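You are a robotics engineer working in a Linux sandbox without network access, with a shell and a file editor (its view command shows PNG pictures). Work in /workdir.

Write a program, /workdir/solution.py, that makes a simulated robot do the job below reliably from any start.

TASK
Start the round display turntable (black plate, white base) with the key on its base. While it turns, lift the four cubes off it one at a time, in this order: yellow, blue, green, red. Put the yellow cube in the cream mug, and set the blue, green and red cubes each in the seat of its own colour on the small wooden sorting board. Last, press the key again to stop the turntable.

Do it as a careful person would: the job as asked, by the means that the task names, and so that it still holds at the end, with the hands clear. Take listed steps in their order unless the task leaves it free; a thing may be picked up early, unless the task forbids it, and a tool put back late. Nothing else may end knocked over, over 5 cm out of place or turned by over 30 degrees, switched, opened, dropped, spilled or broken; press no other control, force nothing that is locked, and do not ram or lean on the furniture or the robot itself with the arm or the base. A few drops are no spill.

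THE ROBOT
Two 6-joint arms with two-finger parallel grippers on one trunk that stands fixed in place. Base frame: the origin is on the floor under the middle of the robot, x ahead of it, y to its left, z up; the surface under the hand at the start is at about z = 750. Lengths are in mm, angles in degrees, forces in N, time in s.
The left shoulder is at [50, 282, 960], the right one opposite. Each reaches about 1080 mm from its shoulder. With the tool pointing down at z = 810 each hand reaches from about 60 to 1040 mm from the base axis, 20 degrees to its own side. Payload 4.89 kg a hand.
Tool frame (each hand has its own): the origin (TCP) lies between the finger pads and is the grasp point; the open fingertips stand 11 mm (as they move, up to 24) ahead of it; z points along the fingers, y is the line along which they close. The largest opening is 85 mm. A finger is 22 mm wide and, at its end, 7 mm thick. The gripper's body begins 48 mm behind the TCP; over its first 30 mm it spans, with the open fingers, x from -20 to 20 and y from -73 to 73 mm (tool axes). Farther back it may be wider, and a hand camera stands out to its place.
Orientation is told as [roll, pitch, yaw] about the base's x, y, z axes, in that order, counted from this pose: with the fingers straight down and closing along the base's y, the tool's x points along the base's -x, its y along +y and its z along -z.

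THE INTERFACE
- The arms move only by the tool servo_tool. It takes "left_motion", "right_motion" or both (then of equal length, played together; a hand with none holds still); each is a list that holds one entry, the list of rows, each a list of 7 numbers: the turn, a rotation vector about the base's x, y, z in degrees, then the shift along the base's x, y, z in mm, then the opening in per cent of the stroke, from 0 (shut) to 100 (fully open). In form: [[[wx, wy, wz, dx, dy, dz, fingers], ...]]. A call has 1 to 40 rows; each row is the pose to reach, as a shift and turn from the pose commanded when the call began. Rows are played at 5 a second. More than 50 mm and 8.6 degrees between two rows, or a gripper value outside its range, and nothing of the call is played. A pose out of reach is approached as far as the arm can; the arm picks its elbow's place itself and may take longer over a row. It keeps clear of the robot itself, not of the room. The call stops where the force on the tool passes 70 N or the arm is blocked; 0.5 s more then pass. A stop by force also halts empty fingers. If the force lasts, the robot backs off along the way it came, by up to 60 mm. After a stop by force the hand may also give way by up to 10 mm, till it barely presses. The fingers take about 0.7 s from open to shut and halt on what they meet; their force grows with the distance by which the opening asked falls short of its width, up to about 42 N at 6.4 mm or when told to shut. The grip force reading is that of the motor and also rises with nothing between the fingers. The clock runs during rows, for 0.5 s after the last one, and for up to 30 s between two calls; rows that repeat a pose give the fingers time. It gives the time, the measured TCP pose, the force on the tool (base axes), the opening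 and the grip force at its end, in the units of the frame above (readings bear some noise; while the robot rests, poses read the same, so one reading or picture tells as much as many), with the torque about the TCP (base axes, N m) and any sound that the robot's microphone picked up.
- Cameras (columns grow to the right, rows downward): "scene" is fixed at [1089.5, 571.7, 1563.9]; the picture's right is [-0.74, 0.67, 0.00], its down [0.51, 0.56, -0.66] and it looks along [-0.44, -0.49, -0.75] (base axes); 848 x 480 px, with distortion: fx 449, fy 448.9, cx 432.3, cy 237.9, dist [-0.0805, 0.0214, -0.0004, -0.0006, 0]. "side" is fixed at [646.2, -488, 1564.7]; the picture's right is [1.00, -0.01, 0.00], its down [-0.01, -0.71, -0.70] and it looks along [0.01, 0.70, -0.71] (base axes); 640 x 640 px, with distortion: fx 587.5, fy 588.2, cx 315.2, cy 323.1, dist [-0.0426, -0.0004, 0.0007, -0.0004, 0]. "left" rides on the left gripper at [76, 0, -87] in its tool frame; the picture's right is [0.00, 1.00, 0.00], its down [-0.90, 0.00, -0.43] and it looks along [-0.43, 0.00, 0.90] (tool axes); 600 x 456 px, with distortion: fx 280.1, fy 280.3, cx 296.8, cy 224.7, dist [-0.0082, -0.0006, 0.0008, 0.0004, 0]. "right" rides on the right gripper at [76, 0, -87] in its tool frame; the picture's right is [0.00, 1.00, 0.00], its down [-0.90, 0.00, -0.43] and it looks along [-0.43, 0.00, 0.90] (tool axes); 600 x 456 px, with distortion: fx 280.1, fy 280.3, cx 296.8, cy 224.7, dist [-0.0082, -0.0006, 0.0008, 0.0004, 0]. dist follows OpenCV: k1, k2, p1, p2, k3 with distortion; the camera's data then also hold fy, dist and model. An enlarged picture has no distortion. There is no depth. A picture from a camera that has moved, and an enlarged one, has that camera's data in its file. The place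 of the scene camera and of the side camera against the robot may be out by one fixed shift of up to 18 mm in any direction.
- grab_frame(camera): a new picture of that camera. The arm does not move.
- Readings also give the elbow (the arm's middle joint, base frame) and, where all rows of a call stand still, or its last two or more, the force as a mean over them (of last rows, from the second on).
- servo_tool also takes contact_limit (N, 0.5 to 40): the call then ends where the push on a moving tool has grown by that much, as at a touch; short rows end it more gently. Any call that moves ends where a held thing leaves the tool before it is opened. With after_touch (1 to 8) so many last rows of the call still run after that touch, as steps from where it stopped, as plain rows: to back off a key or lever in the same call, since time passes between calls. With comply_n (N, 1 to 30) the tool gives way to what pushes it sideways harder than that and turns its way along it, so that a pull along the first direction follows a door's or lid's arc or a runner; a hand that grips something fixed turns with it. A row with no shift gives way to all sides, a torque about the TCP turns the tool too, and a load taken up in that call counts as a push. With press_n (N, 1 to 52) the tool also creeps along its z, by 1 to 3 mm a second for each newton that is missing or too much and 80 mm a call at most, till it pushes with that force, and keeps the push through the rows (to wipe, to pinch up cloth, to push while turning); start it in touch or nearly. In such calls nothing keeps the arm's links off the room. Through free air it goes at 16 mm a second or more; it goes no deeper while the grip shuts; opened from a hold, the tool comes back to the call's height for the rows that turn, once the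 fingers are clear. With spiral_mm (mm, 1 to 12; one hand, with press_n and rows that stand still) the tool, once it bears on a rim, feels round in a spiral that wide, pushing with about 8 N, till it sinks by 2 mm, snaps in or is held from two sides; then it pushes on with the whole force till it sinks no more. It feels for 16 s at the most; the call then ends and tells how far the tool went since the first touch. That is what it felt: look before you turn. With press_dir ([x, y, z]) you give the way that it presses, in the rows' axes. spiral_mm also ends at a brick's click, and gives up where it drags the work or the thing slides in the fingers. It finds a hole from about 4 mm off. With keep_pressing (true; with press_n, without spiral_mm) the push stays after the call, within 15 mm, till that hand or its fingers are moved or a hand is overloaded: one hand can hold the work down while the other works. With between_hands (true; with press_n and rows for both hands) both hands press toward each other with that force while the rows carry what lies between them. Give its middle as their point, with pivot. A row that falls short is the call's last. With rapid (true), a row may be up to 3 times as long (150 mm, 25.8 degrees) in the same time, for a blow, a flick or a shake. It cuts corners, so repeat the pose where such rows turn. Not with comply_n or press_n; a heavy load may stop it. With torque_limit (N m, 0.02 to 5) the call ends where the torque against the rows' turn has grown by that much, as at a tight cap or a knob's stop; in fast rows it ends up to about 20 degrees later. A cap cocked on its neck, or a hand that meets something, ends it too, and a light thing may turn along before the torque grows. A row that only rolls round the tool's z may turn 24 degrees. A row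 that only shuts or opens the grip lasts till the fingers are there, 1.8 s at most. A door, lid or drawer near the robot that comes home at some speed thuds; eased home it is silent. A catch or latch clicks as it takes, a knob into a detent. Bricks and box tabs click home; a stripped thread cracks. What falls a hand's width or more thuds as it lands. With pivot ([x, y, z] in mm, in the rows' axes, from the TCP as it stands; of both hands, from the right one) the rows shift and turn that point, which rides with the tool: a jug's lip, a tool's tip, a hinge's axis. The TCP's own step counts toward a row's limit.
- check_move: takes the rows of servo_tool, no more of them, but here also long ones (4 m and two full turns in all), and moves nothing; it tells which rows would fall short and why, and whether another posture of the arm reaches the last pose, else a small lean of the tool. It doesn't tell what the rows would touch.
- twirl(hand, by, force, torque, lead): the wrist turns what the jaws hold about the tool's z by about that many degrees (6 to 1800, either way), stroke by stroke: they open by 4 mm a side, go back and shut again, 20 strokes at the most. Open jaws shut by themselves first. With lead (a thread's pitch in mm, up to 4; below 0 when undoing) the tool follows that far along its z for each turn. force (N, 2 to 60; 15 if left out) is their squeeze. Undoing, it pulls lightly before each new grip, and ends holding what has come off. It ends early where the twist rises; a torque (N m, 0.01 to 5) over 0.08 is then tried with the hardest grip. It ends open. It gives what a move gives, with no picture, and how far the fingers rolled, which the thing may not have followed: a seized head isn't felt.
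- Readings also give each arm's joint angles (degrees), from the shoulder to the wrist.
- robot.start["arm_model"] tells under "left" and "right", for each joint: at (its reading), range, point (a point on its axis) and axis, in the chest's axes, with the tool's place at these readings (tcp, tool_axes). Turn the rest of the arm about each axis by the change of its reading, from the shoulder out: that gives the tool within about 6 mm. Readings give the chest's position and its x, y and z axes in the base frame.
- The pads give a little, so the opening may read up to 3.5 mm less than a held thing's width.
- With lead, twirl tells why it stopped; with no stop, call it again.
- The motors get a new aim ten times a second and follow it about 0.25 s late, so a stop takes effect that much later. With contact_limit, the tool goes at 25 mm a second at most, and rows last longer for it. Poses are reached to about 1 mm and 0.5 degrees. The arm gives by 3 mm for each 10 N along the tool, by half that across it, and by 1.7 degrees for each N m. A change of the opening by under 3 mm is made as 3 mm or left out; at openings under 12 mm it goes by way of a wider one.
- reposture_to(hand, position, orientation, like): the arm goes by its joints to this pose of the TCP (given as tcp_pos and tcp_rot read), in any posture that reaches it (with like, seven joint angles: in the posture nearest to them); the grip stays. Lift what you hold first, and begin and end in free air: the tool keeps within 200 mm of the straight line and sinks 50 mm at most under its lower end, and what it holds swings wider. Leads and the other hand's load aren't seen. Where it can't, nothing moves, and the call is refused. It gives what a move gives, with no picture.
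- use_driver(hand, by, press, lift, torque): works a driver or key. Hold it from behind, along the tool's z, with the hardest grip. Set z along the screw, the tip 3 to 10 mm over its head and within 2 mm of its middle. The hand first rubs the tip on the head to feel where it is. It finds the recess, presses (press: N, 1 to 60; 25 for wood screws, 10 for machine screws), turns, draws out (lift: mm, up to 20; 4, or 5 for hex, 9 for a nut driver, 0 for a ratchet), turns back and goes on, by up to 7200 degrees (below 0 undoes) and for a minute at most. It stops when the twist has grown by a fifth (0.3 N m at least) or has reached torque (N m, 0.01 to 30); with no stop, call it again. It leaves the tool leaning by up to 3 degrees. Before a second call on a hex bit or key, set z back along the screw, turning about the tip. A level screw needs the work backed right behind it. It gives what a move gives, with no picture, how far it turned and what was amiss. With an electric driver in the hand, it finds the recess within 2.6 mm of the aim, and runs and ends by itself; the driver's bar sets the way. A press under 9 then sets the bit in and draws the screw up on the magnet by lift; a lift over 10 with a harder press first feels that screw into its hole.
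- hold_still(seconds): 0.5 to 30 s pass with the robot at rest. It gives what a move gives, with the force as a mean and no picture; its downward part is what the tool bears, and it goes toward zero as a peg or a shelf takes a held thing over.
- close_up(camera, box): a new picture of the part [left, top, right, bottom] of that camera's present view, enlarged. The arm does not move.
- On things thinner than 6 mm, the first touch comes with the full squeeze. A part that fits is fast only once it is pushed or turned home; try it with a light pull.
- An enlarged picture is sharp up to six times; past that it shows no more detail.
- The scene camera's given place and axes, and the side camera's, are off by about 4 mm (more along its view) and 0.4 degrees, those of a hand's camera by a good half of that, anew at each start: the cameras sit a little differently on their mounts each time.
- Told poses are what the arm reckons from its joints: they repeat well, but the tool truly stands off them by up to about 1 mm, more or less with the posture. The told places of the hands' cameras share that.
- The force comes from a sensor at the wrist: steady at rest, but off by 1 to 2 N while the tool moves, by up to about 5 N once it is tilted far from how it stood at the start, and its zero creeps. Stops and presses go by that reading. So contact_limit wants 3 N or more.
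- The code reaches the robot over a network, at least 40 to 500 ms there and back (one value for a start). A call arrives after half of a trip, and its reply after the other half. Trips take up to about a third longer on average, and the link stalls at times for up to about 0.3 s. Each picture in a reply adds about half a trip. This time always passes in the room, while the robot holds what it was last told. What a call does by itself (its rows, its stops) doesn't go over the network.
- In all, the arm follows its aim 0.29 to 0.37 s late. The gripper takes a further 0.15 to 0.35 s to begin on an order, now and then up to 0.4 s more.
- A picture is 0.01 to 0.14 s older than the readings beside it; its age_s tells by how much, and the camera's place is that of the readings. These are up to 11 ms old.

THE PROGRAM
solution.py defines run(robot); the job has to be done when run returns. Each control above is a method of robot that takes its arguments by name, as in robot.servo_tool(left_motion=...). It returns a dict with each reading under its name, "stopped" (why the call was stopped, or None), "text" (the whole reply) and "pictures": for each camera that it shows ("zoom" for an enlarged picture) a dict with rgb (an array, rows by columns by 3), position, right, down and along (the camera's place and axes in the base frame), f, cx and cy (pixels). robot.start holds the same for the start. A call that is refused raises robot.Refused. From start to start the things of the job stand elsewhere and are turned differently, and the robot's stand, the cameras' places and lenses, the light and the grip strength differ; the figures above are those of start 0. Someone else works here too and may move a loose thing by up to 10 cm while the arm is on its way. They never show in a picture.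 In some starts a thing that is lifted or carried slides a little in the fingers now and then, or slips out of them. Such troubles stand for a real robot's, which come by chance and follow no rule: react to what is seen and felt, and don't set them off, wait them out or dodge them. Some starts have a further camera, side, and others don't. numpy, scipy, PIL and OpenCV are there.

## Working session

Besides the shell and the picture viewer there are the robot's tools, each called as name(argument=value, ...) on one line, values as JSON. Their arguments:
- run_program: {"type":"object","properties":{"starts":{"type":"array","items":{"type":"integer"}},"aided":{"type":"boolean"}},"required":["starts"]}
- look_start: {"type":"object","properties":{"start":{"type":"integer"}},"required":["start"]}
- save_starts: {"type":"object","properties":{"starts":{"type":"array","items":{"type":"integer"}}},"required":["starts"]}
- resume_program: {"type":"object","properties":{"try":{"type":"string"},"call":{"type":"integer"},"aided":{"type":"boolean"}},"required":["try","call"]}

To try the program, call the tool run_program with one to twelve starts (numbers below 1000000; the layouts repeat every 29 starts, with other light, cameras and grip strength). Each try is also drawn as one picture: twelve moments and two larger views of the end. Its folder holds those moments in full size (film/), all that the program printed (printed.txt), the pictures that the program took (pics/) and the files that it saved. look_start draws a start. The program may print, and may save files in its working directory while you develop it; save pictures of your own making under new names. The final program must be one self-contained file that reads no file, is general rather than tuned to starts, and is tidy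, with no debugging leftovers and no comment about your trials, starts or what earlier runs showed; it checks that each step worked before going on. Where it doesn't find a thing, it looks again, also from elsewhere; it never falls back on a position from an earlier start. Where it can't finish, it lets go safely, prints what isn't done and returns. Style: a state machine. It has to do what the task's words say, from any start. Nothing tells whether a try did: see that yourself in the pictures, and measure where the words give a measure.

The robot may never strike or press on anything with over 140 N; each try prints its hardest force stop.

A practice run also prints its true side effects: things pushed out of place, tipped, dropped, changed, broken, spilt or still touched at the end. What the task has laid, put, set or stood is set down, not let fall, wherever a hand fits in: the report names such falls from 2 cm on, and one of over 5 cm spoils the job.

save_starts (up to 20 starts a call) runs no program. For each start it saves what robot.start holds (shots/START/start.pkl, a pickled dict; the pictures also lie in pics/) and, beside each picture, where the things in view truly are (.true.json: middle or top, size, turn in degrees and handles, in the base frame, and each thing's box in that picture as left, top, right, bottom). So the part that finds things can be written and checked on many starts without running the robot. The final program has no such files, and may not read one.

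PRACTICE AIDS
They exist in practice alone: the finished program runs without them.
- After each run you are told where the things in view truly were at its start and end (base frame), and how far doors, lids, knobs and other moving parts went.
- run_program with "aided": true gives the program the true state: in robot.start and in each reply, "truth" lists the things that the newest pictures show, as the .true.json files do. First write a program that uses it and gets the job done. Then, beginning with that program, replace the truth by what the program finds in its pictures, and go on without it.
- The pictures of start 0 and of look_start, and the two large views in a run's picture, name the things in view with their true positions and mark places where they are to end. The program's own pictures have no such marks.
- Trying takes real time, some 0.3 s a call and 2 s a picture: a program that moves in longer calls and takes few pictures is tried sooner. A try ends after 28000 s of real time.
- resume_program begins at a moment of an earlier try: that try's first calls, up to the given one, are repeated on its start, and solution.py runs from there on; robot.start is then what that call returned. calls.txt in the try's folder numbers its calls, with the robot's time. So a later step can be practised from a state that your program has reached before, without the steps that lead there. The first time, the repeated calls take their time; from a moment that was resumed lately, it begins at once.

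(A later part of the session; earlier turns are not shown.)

View /tmp/m.png

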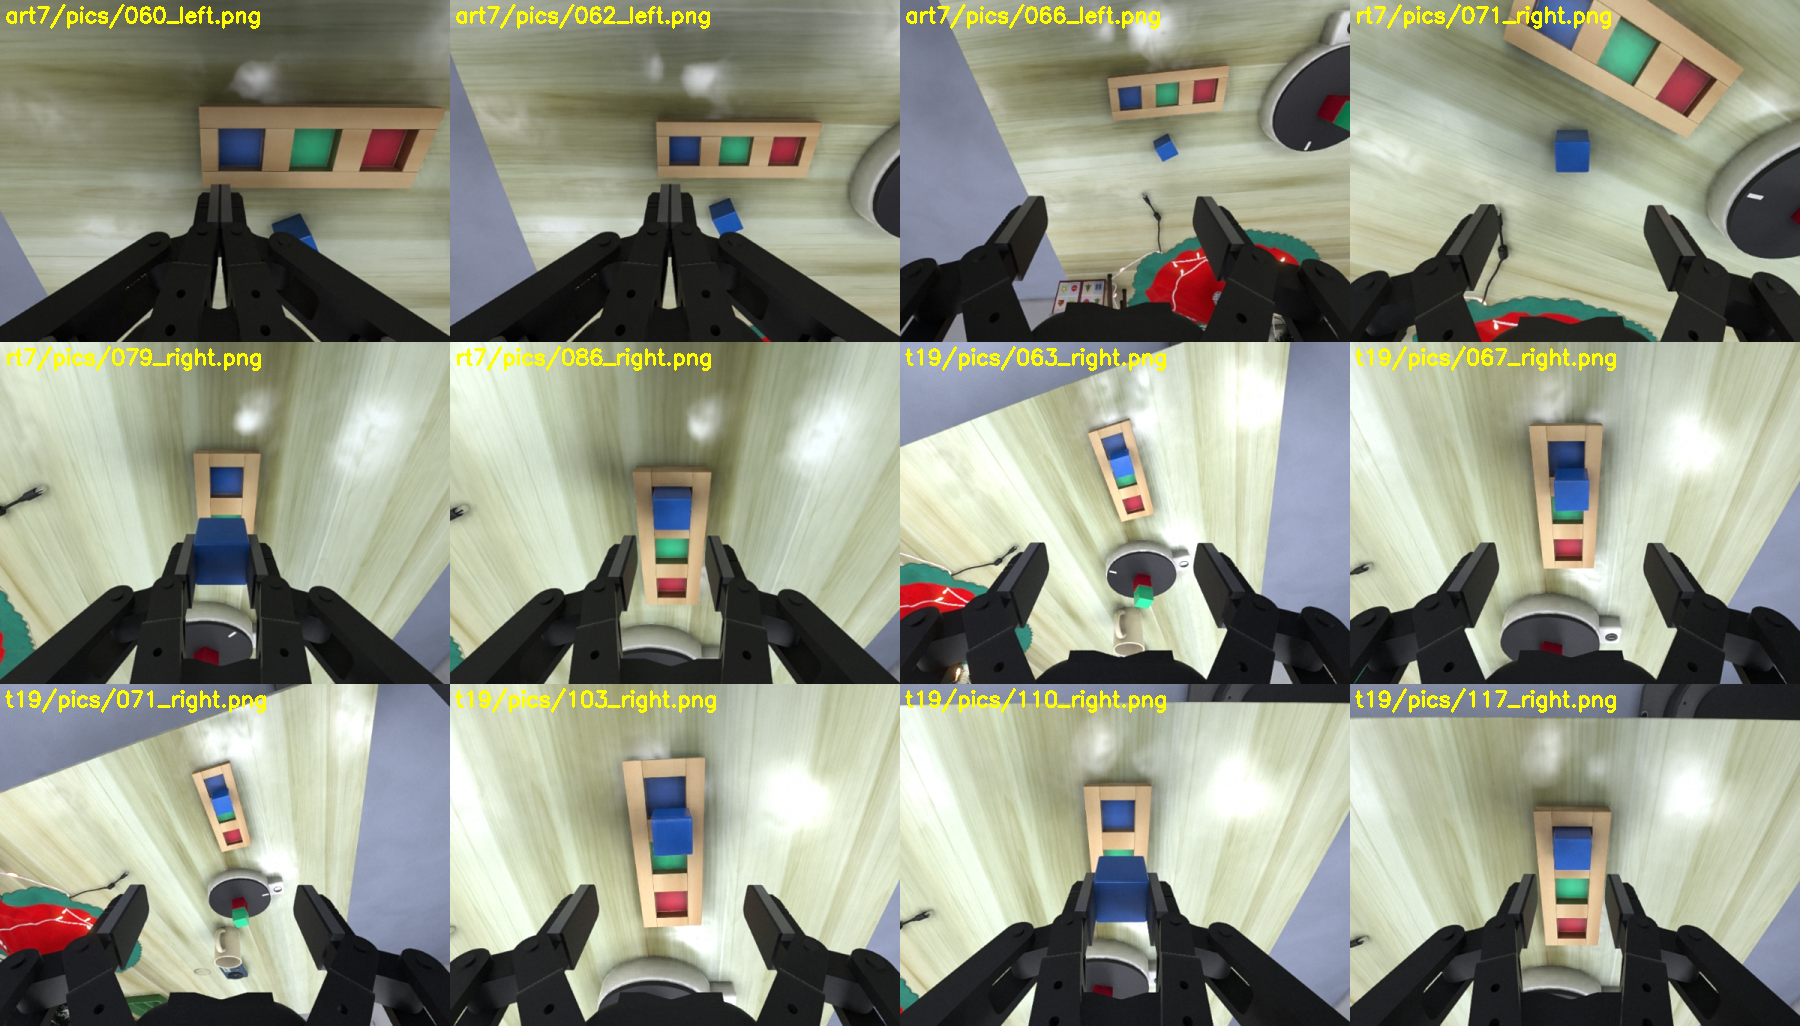

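```bash
cd /workdir/dev; cat build.sh; wc -l parts/*; cat parts/1_head.py parts/2_vision.py
```

```text
cd /workdir/dev; cat parts/[0-9]_*.py > sol.py
case "$1" in
 final) cp sol.py ../solution.py;;
 log) cat sol.py tail_log.py $2 > ../solution.py;;
esac
  101 parts/1_head.py
  434 parts/2_vision.py
  165 parts/3_robot.py
  590 parts/4_job.py
 1290 total
"""Start the turntable, sort the four cubes off it while it turns, and stop it again.

Lengths are in mm, angles in degrees and times in s, in the base frame unless said otherwise.
The fixed cameras only suggest where to look; every approach rests on a new hand picture.
"""

from collections import Counter, namedtuple
from enum import Enum, auto
from functools import partial

import cv2
import numpy as np
from scipy.optimize import least_squares
from scipy.spatial.transform import Rotation

# The things of the job.
ORDER = ("yellow", "blue", "green", "red")
SEATED = ORDER[1:]
HUES = {"yellow": (45, 19), "blue": (221, 22), "green": (150, 27), "red": (349, 17)}
TABLE = 750.0
WORK_AREA = ((200.0, -700.0), (1300.0, 950.0))
CUBE, CUBE_BEVEL = 30.0, 1.2
PLATE_TOP, PLATE_RADIUS, MARK_RADIUS = TABLE + 37, 75.0, 64.0
KEY_TOP, KEY_RADIUS, KEY_FROM_AXIS = TABLE + 24, 10.0, 96.0
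MUG_RIM, MUG_FLOOR, MUG_RADIUS = TABLE + 95, TABLE + 7, 35.5
BOARD_TOP, SEAT_FLOOR, SEAT_WIDTH = TABLE + 16, TABLE + 6, 34.0

# The hands.
UP = np.array([0.0, 0.0, 1.0])
FINGERS_DOWN = np.diag([-1.0, 1.0, -1.0])
CAMERA_PLACE = np.array([76.0, 0.0, -87.0])
CAMERA_AXES = Rotation.from_rotvec([0, -25.51, 0], degrees=True).as_matrix() @ np.array(
    [[0.0, -1.0, 0.0], [1.0, 0.0, 0.0], [0.0, 0.0, 1.0]])
FINGERTIP = 22.5  # ahead of the TCP, when shut on a cube
HAND_CORNERS = np.array([[11.0, 0, 24], [-11, 0, 24], [100, 0, -70]])  # fingertips and camera, tool frame
HAND_PARTS = np.array([[0.0, 32, -2], [0, -32, -2], [0, 60, 50], [0, -60, 50], [-85, 0, 80], [50, 0, 100]])
HAND_RADIUS = 85.0
OPEN, GRASP_OPENING, SEAT_OPENING, MUG_OPENING, SHUT = 100, 65, 50, 42, 0
HELD_GAP = (24.0, 34.0)
LEAST_ELBOW, MOST_TILT = 12.0, 70.0
ROW_TIME, MOST_ROWS, ARM_LAG = 0.2, 40, 0.33

# How the job is done.
GRASP_DEPTH = 16.5  # of the fingertips below a cube's top
DIVE_TIME, LIFT_TIME, FOLLOW_TIME = 1.1, 1.2, 1.6  # counted from the order to shut
CLEARANCE = 15.0
RIM_LOOK, CUBE_LOOK, NEAR_LOOK, MUG_LOOK, FAR_LOOK = 150.0, 170.0, 195.0, 280.0, 340.0
PARKING, PARKING_HEIGHT, SAFE_HEIGHT = np.array([270.0, 140.0]), 1150.0, 1000.0
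SWEEP_RADIUS, SWEEP_HEIGHT = 550.0, 1100.0
WORK_RADIUS, STRAY_CUBE = 480.0, 230.0
MOST_VISITS = 12

Sighting = namedtuple("Sighting", "position yaw score")


class Trouble(Exception):
    """A step did not work; the message says what was seen or felt."""


# ---------------------------------------------------------------------------- geometry

def unit(vectors):
    return vectors / np.maximum(np.linalg.norm(vectors, axis=-1, keepdims=True), 1e-9)


def wrap(angle, period=360.0):
    return (angle + period / 2) % period - period / 2


def heading(yaw):
    """Level unit vector(s) pointing toward yaw."""
    angle = np.radians(yaw)
    return np.stack([np.cos(angle), np.sin(angle), np.zeros_like(angle)], axis=-1)


def bearing(vector):
    return np.degrees(np.arctan2(vector[1], vector[0]))


def apart(a, b):
    """Level distance between two points."""
    return np.hypot(a[0] - b[0], a[1] - b[1])


def at_height(point, z):
    return np.array([point[0], point[1], z])


def turn(vector):
    return Rotation.from_rotvec(vector, degrees=True).as_matrix()


def turn_between(start, end):
    return Rotation.from_matrix(end @ start.T).as_rotvec(degrees=True)


def pointing(yaw, tilt=0.0):
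    """Tool axes with the fingers leaning by tilt toward yaw and closing along a level line."""
    return turn(yaw * UP) @ turn([0, -tilt, 0]) @ FINGERS_DOWN


# ---------------------------------------------------------------------------- pictures

class View:
    """A picture together with the place and axes of its camera."""

    def __init__(self, picture, eye=None, axes=None):
        self.picture = picture
        if eye is None:
            eye = picture["position"]
            told = np.column_stack([picture["right"], picture["down"], picture["along"]])
            axes = Rotation.from_matrix(told).as_matrix()
        self.eye, self.axes = np.array(eye, float), axes
        self.focal = picture["f"]
        self.matrix = np.array([[self.focal, 0, picture["cx"]],
                                [0, picture.get("fy", self.focal), picture["cy"]], [0, 0, 1]])
        self.distortion = np.array(picture.get("dist", np.zeros(5)), float)
        self.rgb = cv2.GaussianBlur(np.asarray(picture["rgb"], np.float32), (3, 3), 0.6)
        self.grey = cv2.cvtColor(self.rgb, cv2.COLOR_RGB2GRAY)
        self.hsv = cv2.cvtColor(self.rgb, cv2.COLOR_RGB2HSV)

    def project(self, points):
        """Pixels of points; NaN for those far outside the field of view."""
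        local = (points - self.eye) @ self.axes
        ahead = local[..., 2] > 0.5 * np.hypot(local[..., 0], local[..., 1])
        depth = np.where(ahead, local[..., 2], np.nan)
        x, y = local[..., 0] / depth, local[..., 1] / depth
        k1, k2, p1, p2, k3 = self.distortion
        r2 = x * x + y * y
        gain = 1 + r2 * (k1 + r2 * (k2 + r2 * k3))
        bent = np.stack([x * gain + 2 * p1 * x * y + p2 * (r2 + 2 * x * x),
                         y * gain + 2 * p2 * x * y + p1 * (r2 + 2 * y * y)], axis=-1)
        return bent * np.diag(self.matrix)[:2] + self.matrix[:2, 2]

    def rays(self, pixels):
        pixels = np.asarray(pixels, float).reshape(-1, 1, 2)
        flat = cv2.undistortPoints(pixels, self.matrix, self.distortion)[:, 0]
        return unit(np.column_stack([flat, np.ones(len(flat))])) @ self.axes.T

    def below(self, rays, z):
        """Where rays from the camera come down to the height z."""
        return self.eye + rays * (z - self.eye[2]) / np.minimum(rays[..., 2:], -1e-3)

    def pixel_size(self, points):
        return np.maximum((points - self.eye) @ self.axes[:, 2], 1.0) / self.focal

    def sample(self, image, points):
        return sample(image, self.project(points))

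    def mask(self, colour, saturation):
        hue, spread = HUES[colour]
        return ((np.abs(wrap(self.hsv[..., 0] - hue)) < spread) & (self.hsv[..., 1] > saturation)
                & (self.hsv[..., 2] > 25)).astype(np.uint8)

    def blobs(self, colour):
        """Outlines of the patches of one colour, at several degrees of saturation."""
        for saturation in (0.72, 0.6) if colour == "yellow" else (0.6, 0.42):
            mask = cv2.medianBlur(self.mask(colour, saturation), 3)
            for outline in cv2.findContours(mask, cv2.RETR_EXTERNAL, cv2.CHAIN_APPROX_NONE)[0]:
                if cv2.contourArea(outline) > 25:
                    yield outline[:, 0]


def sample(image, pixels):
    """Image values at a grid of pixels; NaN outside the picture."""
    return cv2.remap(image, np.nan_to_num(pixels, nan=-9).astype(np.float32), None, cv2.INTER_LINEAR,
                     borderMode=cv2.BORDER_CONSTANT, borderValue=(np.nan,) * 4)


def strongest_edges(image, pixels, across, reach):
    """Offset and strength of the steepest step within reach of each pixel, along across.

    In a one-channel image only a rise counts; in a colour image any change does.
    """
    steps = np.arange(-reach - 1.25, reach + 1.26, 0.25)
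    profile = sample(image, pixels[:, None] + steps[:, None] * across[:, None])
    slope = profile[:, 8:] - profile[:, :-8]
    slope = np.nan_to_num(np.linalg.norm(slope, axis=2) if slope.ndim == 3 else slope)
    slope = cv2.GaussianBlur(slope, (7, 1), 1.5, borderType=cv2.BORDER_REPLICATE)
    before, here, after = slope[:, :-2], slope[:, 1:-1], slope[:, 2:]
    peaks = np.where((here >= before) & (here >= after), here, 0)
    best = np.arange(len(pixels)), peaks.argmax(axis=1)
    bend = np.minimum(before[best] - 2 * here[best] + after[best], -1e-6)
    fraction = np.clip(0.5 * (before[best] - after[best]) / bend, -1, 1)
    return steps[5:-5][best[1]] + 0.25 * fraction, peaks[best]


def solve(misfit, guess, expected, slack, scale):
    """Least squares that discounts misfits beyond scale and leans toward the expected values.

    slack is how far each parameter is likely to lie from its expected value.
    """
    def residuals(parameters):
        errors = misfit(parameters)
        tamed = np.sign(errors) * scale * np.sqrt(np.log1p((errors / scale) ** 2))
        return np.r_[tamed, 0.3 * (parameters - expected) / np.asarray(slack)]

    return least_squares(residuals, guess, max_nfev=20, xtol=1e-5, ftol=1e-4)


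def fit_edges(view, image, model, start, slack, reaches, contrast=6.0):
    """Adjust a model's parameters until its edges lie on those of the image.

    model(parameters) gives points on the edges, the edges' directions and the directions in
    which the image rises across them (zero where an edge is hidden). Returns the parameters
    and the share of the points that then lie on an edge.
    """
    start = parameters = np.array(start, float)
    for reach in reaches:
        points, along, rising = model(parameters)
        shown = rising.any(axis=1)
        pixels = view.project(points)
        across = unit(view.project(points + along) - pixels)[:, ::-1] * [1, -1]
        across *= np.sign(np.sum(across * (view.project(points + rising) - pixels), axis=1))[:, None]
        offsets, strengths = strongest_edges(image, pixels, across, reach)
        used = shown & (strengths > contrast)
        if used.sum() < 2 * len(start):
            return parameters, 0.0
        rays = view.rays((pixels + offsets[:, None] * across)[used])
        size = view.pixel_size(points[used])

        def misfit(trial):
            points, along, _ = model(trial)
            normals = unit(np.cross(rays, along[used]))
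            return np.sum(normals * (points[used] - view.eye), axis=1) / size

        parameters = solve(misfit, parameters, start, slack, reach / 6).x
    return parameters, np.sum(np.abs(misfit(parameters)) < 0.8) / shown.sum()


def segments(lines):
    """Edge model from (start, end, rising direction, number of points) of straight edges."""
    counts = [line[3] for line in lines]
    starts, ends, rising = (np.repeat([line[i] for line in lines], counts, axis=0).astype(float)
                            for i in range(3))
    shares = np.concatenate([np.linspace(0, 1, count) for count in counts])
    return starts + shares[:, None] * (ends - starts), unit(ends - starts), rising


def best_first(sightings, least=0.0):
    return sorted((s for s in sightings if s.score >= least), key=lambda s: -s.score)


# ---------------------------------------------------------------------------- round things

def fit_circle(view, centre, radius, reach):
    """The level circle near centre that is darker than what borders it; reach is in pixels."""
    outward = heading(np.arange(0.0, 360.0, 6.0))

    def circle(p):
        return at_height(p, centre[2]) + p[2] * outward, np.cross(UP, outward), outward

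    fitted, share = fit_edges(view, view.grey, circle, [*centre[:2], radius], [10, 10, 0.1], (reach, 1.5))
    return Sighting(at_height(fitted, centre[2]), 0.0, share)


def find_circles(view, z, radius, area, step):
    """Level circles of this radius at the height z that are darker than what borders them."""
    (near, right), (far, left) = area
    grid = np.stack(np.meshgrid(np.arange(near, far, step), np.arange(right, left, step), z), -1)[:, :, 0]
    flat = np.log(view.sample(view.grey, grid) + 10)
    slopes = [np.nan_to_num(cv2.Sobel(flat, cv2.CV_32F, *order) / 8) for order in ((1, 0), (0, 1))]
    steepness = np.sqrt(slopes[0] ** 2 + slopes[1] ** 2 + 0.025 ** 2)
    span = np.arange(-int(radius / step) - 3, int(radius / step) + 4)
    offsets = np.meshgrid(span, span)
    distance = np.maximum(np.hypot(*offsets), 1)
    ring = np.exp(-((distance - radius / step) / 0.9) ** 2)
    votes = sum(cv2.filter2D(slope / steepness, -1, ring * offset / distance / ring.sum(),
                             borderType=cv2.BORDER_CONSTANT) for slope, offset in zip(slopes, offsets))
    for _ in range(4):
        _, vote, _, (column, row) = cv2.minMaxLoc(votes)
        if vote < 0.4:
            return
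        cv2.circle(votes, (column, row), int(radius / step), 0, -1)
        start = grid[row, column]
        circle = fit_circle(view, start, radius, max(1.5, 1.5 * step / view.pixel_size(start)))
        yield circle._replace(score=(vote + circle.score) / 2)


def ring_colour(view, centre, radius):
    """Median hue, saturation and brightness along a level circle."""
    rgb = view.sample(view.rgb, centre + radius * heading(np.arange(0.0, 360.0, 10.0))[None])[0]
    rgb = rgb[~np.isnan(rgb[:, 0])]
    middle = np.median(rgb, axis=0) if len(rgb) else np.zeros(3)
    return cv2.cvtColor(np.float32([[middle]]), cv2.COLOR_RGB2HSV)[0, 0]


def find_turntable(view):
    """The middle of the black plate."""
    def is_plate(sighting):
        _, saturation, inside = ring_colour(view, sighting.position, 0.75 * PLATE_RADIUS)
        return saturation < 0.4 and inside < 0.56 * ring_colour(view, sighting.position, PLATE_RADIUS + 7)[2]

    return best_first(filter(is_plate, find_circles(view, PLATE_TOP, PLATE_RADIUS, WORK_AREA, 3.0)), 0.5)


def find_key(view, plate):
    """The key, on its tab beside the plate; its yaw points away from the plate's axis."""
    area = (plate[:2] - 120, plate[:2] + 120)
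    keys = [key._replace(position=at_height(key.position, KEY_TOP), yaw=bearing(key.position - plate))
            for key in find_circles(view, KEY_TOP - 1, KEY_RADIUS, area, 0.8)
            if abs(apart(key.position, plate) - KEY_FROM_AXIS) < 6]
    return best_first(keys, 0.6)


def find_mug(view):
    """The middle of the mug's mouth: a cream rim round a darker cream inside."""
    def is_mug(sighting):
        hue, saturation, inside = ring_colour(view, sighting.position, 0.75 * MUG_RADIUS)
        rim = ring_colour(view, sighting.position, MUG_RADIUS + 2)[2]
        return 10 < hue < 110 and 0.05 < saturation < 0.62 and 1.12 * inside < rim < 4 * inside

    return best_first(filter(is_mug, find_circles(view, MUG_RIM, MUG_RADIUS, WORK_AREA, 1.5)), 0.62)


def shows_in_mug(view, mug, colour):
    """Whether that colour is seen low inside the mug, through its mouth."""
    rows, columns = np.nonzero(cv2.medianBlur(view.mask(colour, 0.62), 3))
    if not len(rows):
        return False
    rays = view.rays(np.column_stack([columns, rows]))
    inside = np.ones(len(rays), bool)
    for z in (MUG_RIM, MUG_FLOOR + CUBE + 10):
        inside &= np.linalg.norm((view.below(rays, z) - mug)[:, :2], axis=1) < MUG_RADIUS
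    return inside.sum() * view.pixel_size(mug) ** 2 > 30


def mark_angle(view, plate):
    """Bearing of the plate's white mark from its axis, or None if it is hidden."""
    angles = np.arange(0.0, 360.0)
    radii = MARK_RADIUS + np.array([-3.0, 0.0, 3.0])
    rings = view.sample(view.rgb.min(axis=2), at_height(plate, PLATE_TOP) + radii[:, None, None] * heading(angles))
    beside = np.maximum(np.roll(rings, 6, axis=1), np.roll(rings, -6, axis=1))
    ridge = np.nan_to_num(rings - 1.25 * beside).min(axis=0)
    peak = ridge.argmax()
    if ridge[peak] < 15:
        return None
    near = np.arange(peak - 4, peak + 5)
    return float(np.average(near, weights=np.maximum(ridge[near % 360], 0)))


# ---------------------------------------------------------------------------- cubes and seats

CORE = CUBE / 2 - CUBE_BEVEL
OUTLINE_LOSS = 0.18  # a rounded edge fades out this far inside the true outline
EDGE_AXES = np.repeat(np.eye(3), 4, axis=0)
EDGE_SIDES = np.array([np.roll([0, a, b], axis) for axis in range(3) for a in (-1, 1) for b in (-1, 1)])
RESTING_HEIGHTS = CUBE / 2 + np.r_[TABLE, SEAT_FLOOR, BOARD_TOP, PLATE_TOP + CUBE * np.arange(4)]


def cube_edges(eye, centre, axes):
    """Edge model of a cube with rounded edges, as seen from eye."""
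    eye = (eye - centre) @ axes
    faces = (EDGE_SIDES * eye > CUBE / 2).sum(axis=1)[:, None]
    grazing = unit(np.cross(CORE * EDGE_SIDES - eye, EDGE_AXES))
    grazing *= np.where(np.sum(grazing * EDGE_SIDES, axis=1) < 0, -1, 1)[:, None]
    middles = CORE * EDGE_SIDES + (CUBE_BEVEL - OUTLINE_LOSS) * np.where(faces == 1, grazing, unit(EDGE_SIDES))
    points = middles[:, None] + np.linspace(-11, 11, 8)[:, None] * EDGE_AXES[:, None]
    along, rising = (np.repeat(v, 8, axis=0) @ axes.T for v in (EDGE_AXES, grazing * (faces > 0)))
    return centre + points.reshape(-1, 3) @ axes.T, along, rising


def passes_by(eye, rays, centre, axes, height=CUBE):
    """How far each ray passes outside a cube, or a slice of one; below zero where it meets it."""
    eye, rays = (eye - centre) @ axes, rays @ axes
    half = np.array([CORE, CORE, max(height / 2 - CUBE_BEVEL, 0)])
    first, second = [1, 2, 0], [2, 0, 1]
    reach = half[first] * np.abs(rays[:, second]) + half[second] * np.abs(rays[:, first])
    gaps = (np.abs(np.cross(eye, rays)) - reach) / np.sqrt(1.000001 - rays ** 2)
    return gaps.max(axis=1) - CUBE_BEVEL


def convex_rays(view, outline):
    """Rays spread evenly round the convex hull of an outline."""
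    hull = cv2.convexHull(outline)[:, 0].astype(float)
    hull = np.vstack([hull, hull[:1]])
    run = np.r_[0, np.cumsum(np.linalg.norm(np.diff(hull, axis=0), axis=1))]
    stops = np.linspace(0, run[-1], 48, endpoint=False)
    return view.rays(np.column_stack([np.interp(stops, run, hull[:, i]) for i in (0, 1)]))


def fit_upright_cube(view, start, slack):
    """Centre and yaw of an upright cube near start, and the share of its edges that show."""
    return fit_edges(view, view.rgb, lambda p: cube_edges(view.eye, p[:3], turn(p[3] * UP)),
                     start, np.full(4, slack), (3, 1.5))


def cube_from_outline(view, rays, guess, height):
    """The upright cube of which an outline shows the top slice of the given height."""
    rise = (CUBE - height) / 2 * UP

    def stray(p):
        return passes_by(view.eye, rays, p[:3] + rise, turn(p[3] * UP), height)

    starts = [np.r_[guess - rise, yaw] for yaw in (0, 30, 60)]
    rough = min((solve(stray, start, start, 30, 1.5) for start in starts), key=lambda fit: fit.cost)
    fitted, share = fit_upright_cube(view, rough.x, 3.0)
    on_outline = np.abs(stray(fitted)) < 0.7 + 1.3 * view.pixel_size(fitted[:3])
    return Sighting(fitted[:3], fitted[3], (share + on_outline.mean()) / 2)


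def find_cubes(view, colour):
    """Upright cubes of one colour that rest on something: the centre and the yaw of each.

    A cube's sides may mirror what it stands on, so that only its top shows the colour.
    An empty seat looks much like such a top and is left out.
    """
    seats = find_seats(view, colour) if colour in SEATED else []
    seats = [seat for seat in seats if shows_far_wall(view, colour, seat)]
    found = []
    for outline in view.blobs(colour):
        rays = convex_rays(view, outline)
        ray = unit(rays.mean(axis=0))
        distance = 0.6 * CUBE / np.linalg.norm(rays - ray, axis=1).mean()
        guess = view.eye + distance * ray
        if not TABLE - 0.2 * distance < guess[2] < RESTING_HEIGHTS.max() + 0.3 * distance:
            continue
        if any(apart(view.below(ray, BOARD_TOP), seat.position) < 10 for seat in seats):
            continue
        for height in (CUBE, 0.0):
            cube = cube_from_outline(view, rays, guess, height)
            misses = np.abs(RESTING_HEIGHTS - cube.position[2])
            if misses.min() < 12 + (distance / 100) ** 2:
                centre = view.below(cube.position - view.eye, RESTING_HEIGHTS[misses.argmin()])
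                found.append(cube._replace(position=centre))
    return best_first(found, 0.55)


def find_held_cube(view, colour, centre, pitch):
    """The cube between the fingers, near where it was, in a view placed in the tool frame.

    The sighting holds its centre and, as yaw, its turn about the line of the grip. Glare may
    hide the colour of its top, so only the leading part of its outline is trusted.
    """
    def pose(p):
        return p[:3], turn([0, p[3], 0])

    def fitted_from(start, handicap):
        fitted, share = fit_edges(view, view.rgb, lambda p: cube_edges(view.eye, *pose(p)),
                                  start, [2, 0.3, 2, 0.7], (6, 3, 1.5))
        return Sighting(fitted[:3], fitted[3], share - handicap)

    found = [fitted_from([centre[0], 0, centre[2], pitch], 0.03)]
    pixel = tuple(view.project(centre))
    for outline in view.blobs(colour):
        if cv2.contourArea(outline) < 700 or cv2.pointPolygonTest(outline, pixel, True) < -35:
            continue
        rays = view.rays(outline[outline[:, 1] < outline[:, 1].min() + 15])
        for swing in (0, -12, 12, -24, 24):
            start = np.array([centre[0], 0, centre[2], pitch + swing])
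            rough = solve(lambda p: passes_by(view.eye, rays, *pose(p)) + 0.5, start, start,
                          [0.5, 0.1, 1, 0.1], 1.5)
            found.append(fitted_from(rough.x, 0.1 if swing else 0.0))
    return best_first(found, 0.55)


def sits_in_seat(view, colour, seat):
    """Whether a cube of that colour stands level on the floor of the seat."""
    expected = np.r_[seat.position + CUBE / 2 * UP, seat.yaw]
    fitted, share = fit_upright_cube(view, expected, 1.5)
    across = np.linspace(-12, 12, 9)
    top = np.stack(np.meshgrid(across, across, CUBE / 2), -1)[:, :, 0] @ turn(fitted[3] * UP).T + fitted[:3]
    coloured = np.nan_to_num(view.sample(np.float32(view.mask(colour, 0.2)), top)).mean()
    return share > 0.5 and coloured > 0.8 and apart(fitted, expected) < 3.5 and fitted[2] < expected[2] + 5


def seat_edges(parameters):
    """Edge model of a seat's opening, from its x, y, yaw and width."""
    lines = []
    for outward in heading(parameters[2] + np.arange(0.0, 360.0, 90.0)):
        middle = at_height(parameters, BOARD_TOP) + outward * parameters[3] / 2
        half = 13 * np.array([-outward[1], outward[0], 0])
        lines.append((middle - half, middle + half, outward, 10))
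    return segments(lines)


def shows_far_wall(view, colour, seat):
    """Whether a dark wall lies beyond the coloured floor, as it does in an empty seat."""
    sides = heading(seat.yaw + np.arange(0.0, 360.0, 90.0))
    far = (sides @ (seat.position - view.eye)).argmax()
    middle = at_height(seat.position, (SEAT_FLOOR + BOARD_TOP) / 2)
    floor = middle + np.linspace(-8, 8, 5)[:, None] * sides[far - 1]
    channel = view.rgb[..., ("red", "green", "blue").index(colour)].copy()
    on_floor, on_wall = view.sample(channel, np.array([floor, floor + sides[far] * SEAT_WIDTH / 2])).mean(axis=1)
    return on_wall < 0.72 * on_floor


def find_seats(view, colour):
    """Seats of one colour, set in wood: the middle of the floor and the yaw of each."""
    woodiness = view.rgb[..., :2].min(axis=2)
    found = []
    for outline in view.blobs(colour):
        patch = view.below(convex_rays(view, outline), (SEAT_FLOOR + BOARD_TOP) / 2)
        middle, sides, yaw = cv2.minAreaRect(np.float32(patch[:, :2]))
        if not 12 < min(sides) <= max(sides) < SEAT_WIDTH + 10:
            continue
        # Blur makes the opening look narrower than it is.
        start = [*middle, yaw, SEAT_WIDTH - 0.5]
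        fitted, share = fit_edges(view, woodiness, seat_edges, start, [10, 10, 10, 0.7], (5, 1.5))
        seat = Sighting(at_height(fitted, SEAT_FLOOR), fitted[2], share)
        hue, saturation, _ = ring_colour(view, at_height(fitted, BOARD_TOP), 0.77 * SEAT_WIDTH)
        if 10 < hue < 55 and 0.1 < saturation < 0.7 and abs(fitted[3] - SEAT_WIDTH) < 4.5:
            found.append(seat)
    return best_first(found, 0.6)


# ---------------------------------------------------------------------------- the hand's camera

def pad_edges(gap):
    """Edge model of the two open finger pads, in the tool frame."""
    y = gap / 2
    lines = [((-10.64, y, -15), (-10.64, y, 4), (0, -1, 0), 14),
             ((-5, y, 11.21), (5, y, 11.21), (0, -1, 0), 10),
             ((11, y + 1.5, 7.94), (11, y + 5, 7.94), (0, 0, 1), 10),
             ((11, y + 6.55, 2), (11, y + 6.55, 5), (0, 1, 0), 4)]
    mirror = np.array([1, -1, 1])
    return segments(lines + [(mirror * a, mirror * b, mirror * rising, n) for a, b, rising, n in lines])


def find_camera_mount(picture, gap):
    """Place and axes of a hand's camera in the tool frame, from how it sees the open fingers.

    Also returns the share of the fingers' edges that bear this out.
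    """
    view = View(picture, CAMERA_PLACE, CAMERA_AXES)
    points, along, rising = pad_edges(gap)

    def model(p):
        twist = turn(p[3:])
        return (points - CAMERA_PLACE - p[:3]) @ twist + CAMERA_PLACE, along @ twist, rising @ twist

    fitted, share = fit_edges(view, view.grey, model, np.zeros(6), [2.5] * 3 + [0.22] * 3, (14, 5, 2), 12.0)
    return CAMERA_PLACE + fitted[:3], turn(fitted[3:]) @ CAMERA_AXES, share
```

```bash
cd /workdir/dev; cat parts/3_robot.py; cat tail_log.py fault_drop.py
```

```text
# ---------------------------------------------------------------------------- arms and hands

class Arm:
    """The joints of one arm, to tell which poses it reaches."""

    def __init__(self, start, side):
        model = start["arm_model"][side]
        chest, origin = np.array(start["chest axes"]).T, np.array(start["chest position"])
        real = np.linalg.norm(model["axis"], axis=1) > 0.5
        self.home = np.array(model["at"])[real]
        self.limits = np.array(model["range"])[real].T
        self.points = np.array(model["point"])[real] @ chest.T + origin
        self.directions = unit(np.array(model["axis"])[real] @ chest.T)
        self.tcp = chest @ model["tcp"] + origin
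        self.axes = Rotation.from_matrix(chest @ np.array(model["tool_axes"]).T).as_matrix()
        self.base = self.points[0]
        self.side = np.sign(self.base[1])

    def forward(self, angles):
        """Tool position and axes at these joint angles, and how each joint moves the tool."""
        rotation, shift, points, directions = np.eye(3), np.zeros(3), [], []
        turns = turn(self.directions * (angles - self.home)[:, None])
        for point, direction, step in zip(self.points, self.directions, turns):
            points.append(rotation @ point + shift)
            directions.append(rotation @ direction)
            shift, rotation = points[-1] - rotation @ step @ point, rotation @ step
        tcp, directions = rotation @ self.tcp + shift, np.array(directions)
        rates = np.hstack([np.radians(np.cross(directions, tcp - points)), 3 * directions]).T
        return tcp, rotation @ self.axes, rates

    def reaches(self, position, axes):
        """Whether the pose is reached with the elbow still somewhat bent."""
        angles = self.home
        for _ in range(30):
            tcp, tool, rates = self.forward(angles)
            error = np.r_[position - tcp, 3 * turn_between(tool, axes)]
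            if np.linalg.norm(error) < 0.5:
                return angles[2] > LEAST_ELBOW
            step = np.linalg.solve(rates.T @ rates + 0.01 * np.eye(len(angles)), rates.T @ error)
            angles = np.clip(angles + step * min(1, 20 / np.abs(step).max()), *self.limits)
        return False

    def azimuth(self, point):
        return bearing(point - self.base)

    def least_tilt(self, yaw, places, least=0.0):
        """The least lean toward yaw with which all of places(axes) are reached, or None."""
        for tilt in np.arange(least, MOST_TILT, 3.0):
            axes = pointing(yaw, tilt)
            if all(self.reaches(position, axes) for position in places(axes)):
                return tilt
        return None


class Hand:
    """One arm with its gripper and its camera."""

    def __init__(self, robot, side):
        self.robot, self.side = robot, side
        self.arm = Arm(robot.start, side)
        self.opening = OPEN
        self.mount_fits = []
        self.trips = []
        self.read(robot.start)
        self.aim = self.position, self.axes

    def read(self, reply):
        self.time = reply["time"]
        self.gap = reply[self.side + "_finger_gap"]
        self.position = np.array(reply[self.side + "_tcp_pos"], float)
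        self.axes = Rotation.from_euler("xyz", reply[self.side + "_tcp_rot"], degrees=True).as_matrix() @ FINGERS_DOWN

    @property
    def yaw(self):
        return bearing(self.aim[1][:, 1]) - 90

    def wait(self, seconds=0.5):
        self.read(self.robot.hold_still(seconds=float(seconds)))

    def play(self, rows, **options):
        """Play rows of (position, axes, opening). Returns why they were stopped, or None."""
        for first in range(0, len(rows), MOST_ROWS):
            part = rows[first:first + MOST_ROWS]
            origin, frame = self.aim
            motion = [[*turn_between(frame, axes).tolist(), *(position - origin).tolist(), float(opening)]
                      for position, axes, opening in part]
            reply = self.robot.servo_tool(**{self.side + "_motion": [motion]}, **options)
            self.read(reply)
            position, axes, self.opening = part[-1]
            # Rows count from the commanded pose, which the readings follow only roughly.
            miss, twist = self.position - position, turn_between(axes, self.axes)
            astray = reply["stopped"] or np.linalg.norm(miss) > 3 or np.linalg.norm(twist) > 2
            trust = 1.0 if astray else 0.35
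            self.aim = position + trust * miss, turn(trust * twist) @ axes
            if reply["stopped"]:
                return reply["stopped"]
        return None

    def rows_through(self, poses, step):
        """Rows from the commanded pose through the given (position, axes), step apart at most."""
        rows = []
        for (start, frame), (end, axes) in zip([self.aim, *poses], poses):
            twist = turn_between(frame, axes)
            count = int(np.ceil(max(np.linalg.norm(end - start) / step, np.linalg.norm(twist) / 7.5)))
            rows += [(start + share * (end - start), turn(share * twist) @ frame, self.opening)
                     for share in np.linspace(0, 1, count + 1)[1:]]
        return rows or [(*self.aim, self.opening)]

    def move(self, *poses, step=35.0):
        """Go through free air and come to rest."""
        rows = self.rows_through(poses, step)
        stopped = self.play(rows + rows[-1:])
        if stopped:
            raise Trouble(stopped)

    def feel(self, position, force, creep=0.0):
        """Go straight to position, the last creep mm slowly, or until a touch. Returns whether one came."""
        start, axes = self.aim
        length = max(np.linalg.norm(position - start), 0.1)
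        to_go = np.r_[np.arange(length, creep, -5.0), np.arange(min(creep, length), 0, -2.2), 0][1:]
        rows = [(position + (start - position) * rest / length, axes, self.opening) for rest in to_go]
        return bool(self.play(rows, contact_limit=force))

    def rise(self, height):
        self.move((self.aim[0] + height * UP, self.aim[1]), step=15.0)

    def set_opening(self, opening):
        if opening != self.opening:
            self.play([(*self.aim, opening)] * 4)

    def calibrate(self, picture):
        """Learn the camera's mount from pictures of the open fingers, until three agree well."""
        if self.gap > 84 and sum(share > 0.95 for *_, share in self.mount_fits) < 3:
            self.mount_fits.append(find_camera_mount(picture, self.gap))

    def mount(self):
        best = max((share for *_, share in self.mount_fits), default=0.0)
        if best < 0.7:
            return CAMERA_PLACE, CAMERA_AXES
        places, axes, _ = zip(*(fit for fit in self.mount_fits if fit[2] > best - 0.04))
        return np.mean(places, axis=0), Rotation.from_matrix(axes).mean().as_matrix()

    def view_of(self, picture):
        self.calibrate(picture)
        place, axes = self.mount()
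        return View(picture, self.position + self.axes @ place, self.axes @ axes)

    def look(self):
        return self.view_of(self.robot.grab_frame(camera=self.side)["pictures"][self.side])

    def timed_look(self):
        """A view and the time that it shows, told from the readings before and after it."""
        self.wait()
        before = self.time
        picture = self.robot.grab_frame(camera=self.side)["pictures"][self.side]
        self.wait()
        # Between the readings lie the wait of a second and two and a half trips over the network.
        self.trips.append(max(self.time - before - 1.0, 0.0) / 2.5)
        return self.view_of(picture), before + self.trips[-1] - picture.get("age_s", 0.0)

    def next_motion_time(self):
        """When the arm will begin to follow a call that is made right after the last reply."""
        return self.time + np.median(self.trips) + ARM_LAG




# ---- development harness (not in the final program)
import pickle as _pickle, traceback as _tb
_FAULT = None
class _Spy:
    def __init__(s, robot):
        s._r = robot; s.start = robot.start; s.Refused = robot.Refused; s.log = []; s.was = {}; s.job = None; s.out = open('trace.txt', 'w')
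        s.note('start', robot.start)
    def note(s, name, o):
        tag = '/'.join(f.name for f in _tb.extract_stack() if f.name in ('survey','search','start','stop','pick','take','place','check','give_up','watch_plate','find_key_below','press_key','put_in_mug','put_in_seat','park','sweep_view','fixed_view','feel'))
        if s.job and s.job.to_do: tag += ':' + s.job.to_do[0]
        s.log.append(dict(tag=tag if name != 'start' else 'start', reply={k: v for k, v in o.items() if k not in ('pictures', 'text')}, pics={c: {k: v for k, v in p.items() if k != 'rgb'} for c, p in o.get('pictures', {}).items()}))
        h = s.job.hand.side if s.job and s.job.hand else 'left'
        extra = [l for l in o.get('text', '').split('\n') if l.startswith(('heard', 'a touch'))]
        if 'time' in o: print(len(s.log) - 1, name, tag, o['time'], h, o[h + '_tcp_pos'], o[h + '_tcp_rot'], 'F', o[h + '_contact_force'], 'gap', o[h + '_finger_gap'], (o['stopped'] or '')[:110], extra, file=s.out, flush=True)
        else: print(len(s.log) - 1, name, tag, file=s.out, flush=True)
        if s.job:
            now = {k: (np.round(v.position, 1).tolist(), round(float(v.yaw), 1), round(float(v.score), 2)) for k, v in s.job.places.items()}
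            now['held'] = s.job.held and (np.round(s.job.held.centre, 1).tolist(), round(float(s.job.held.pitch), 1)); now['speed'] = round(float(s.job.speed), 2)
                if s.was.get(k) != v: print('        >', k, v, file=s.out)
            s.was = now
    def __getattr__(s, name):
        def call(**k):
            o = _FAULT(s, name, k) if _FAULT else None
            if o is None: o = getattr(s._r, name)(**k)
            s.note(name, o); return o
        return call
def run(robot):
    spy = _Spy(robot); spy.job = Job(spy)
    try: spy.job.run()
    finally: _pickle.dump(spy.log, open('log.pkl', 'wb'))

import random as _random
_plan = None
def _FAULT(spy, name, k):
    global _plan
    job = spy.job
    if _plan is None:
        rng = _random.Random(str(spy.start['left_tcp_pos']) + str(spy.start['pictures']['scene']['f']) + 'a')
        _plan = {c: (rng.choice(['travel', 'travel', 'travel', 'over', 'lift', 'lower']), rng.random()) for c in rng.sample(ORDER, 3)}
        print('PLAN', {c: (p, round(x, 2)) for c, (p, x) in _plan.items()})
    if name != 'servo_tool' or not job or not job.to_do or job.colour not in _plan: return
    phase, x = _plan[job.colour]; stack = [f.name for f in _tb.extract_stack()]
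    key = job.hand.side + '_motion' if job.hand else None
    if key not in k: return
    rows = k[key][0]
    if phase == 'lift' and 'take' in stack and rows[-1][6] == 0 and not job.held: r = len(rows) - 3 + int(2 * x)
    elif phase == 'travel' and 'place' in stack and 'hover' in stack: r = int(x * (len(rows) - 1))
    elif phase == 'over' and 'bring_over' in stack: r = int(x * (len(rows) - 1))
    elif phase == 'lower' and 'lower_held' in stack: r = int(x * 4)
    else: return
    del _plan[job.colour]
    rows = rows[:r] + [row[:6] + [48] for row in rows[r:r + 3]]
    spy._r.servo_tool(**{key: [rows]})
    o = spy._r.servo_tool(**{key: [[[0] * 6 + [0]] * 2]})
    o['stopped'] = 'INJECTED drop at ' + str(o[job.hand.side + '_tcp_pos'])
    return o
```

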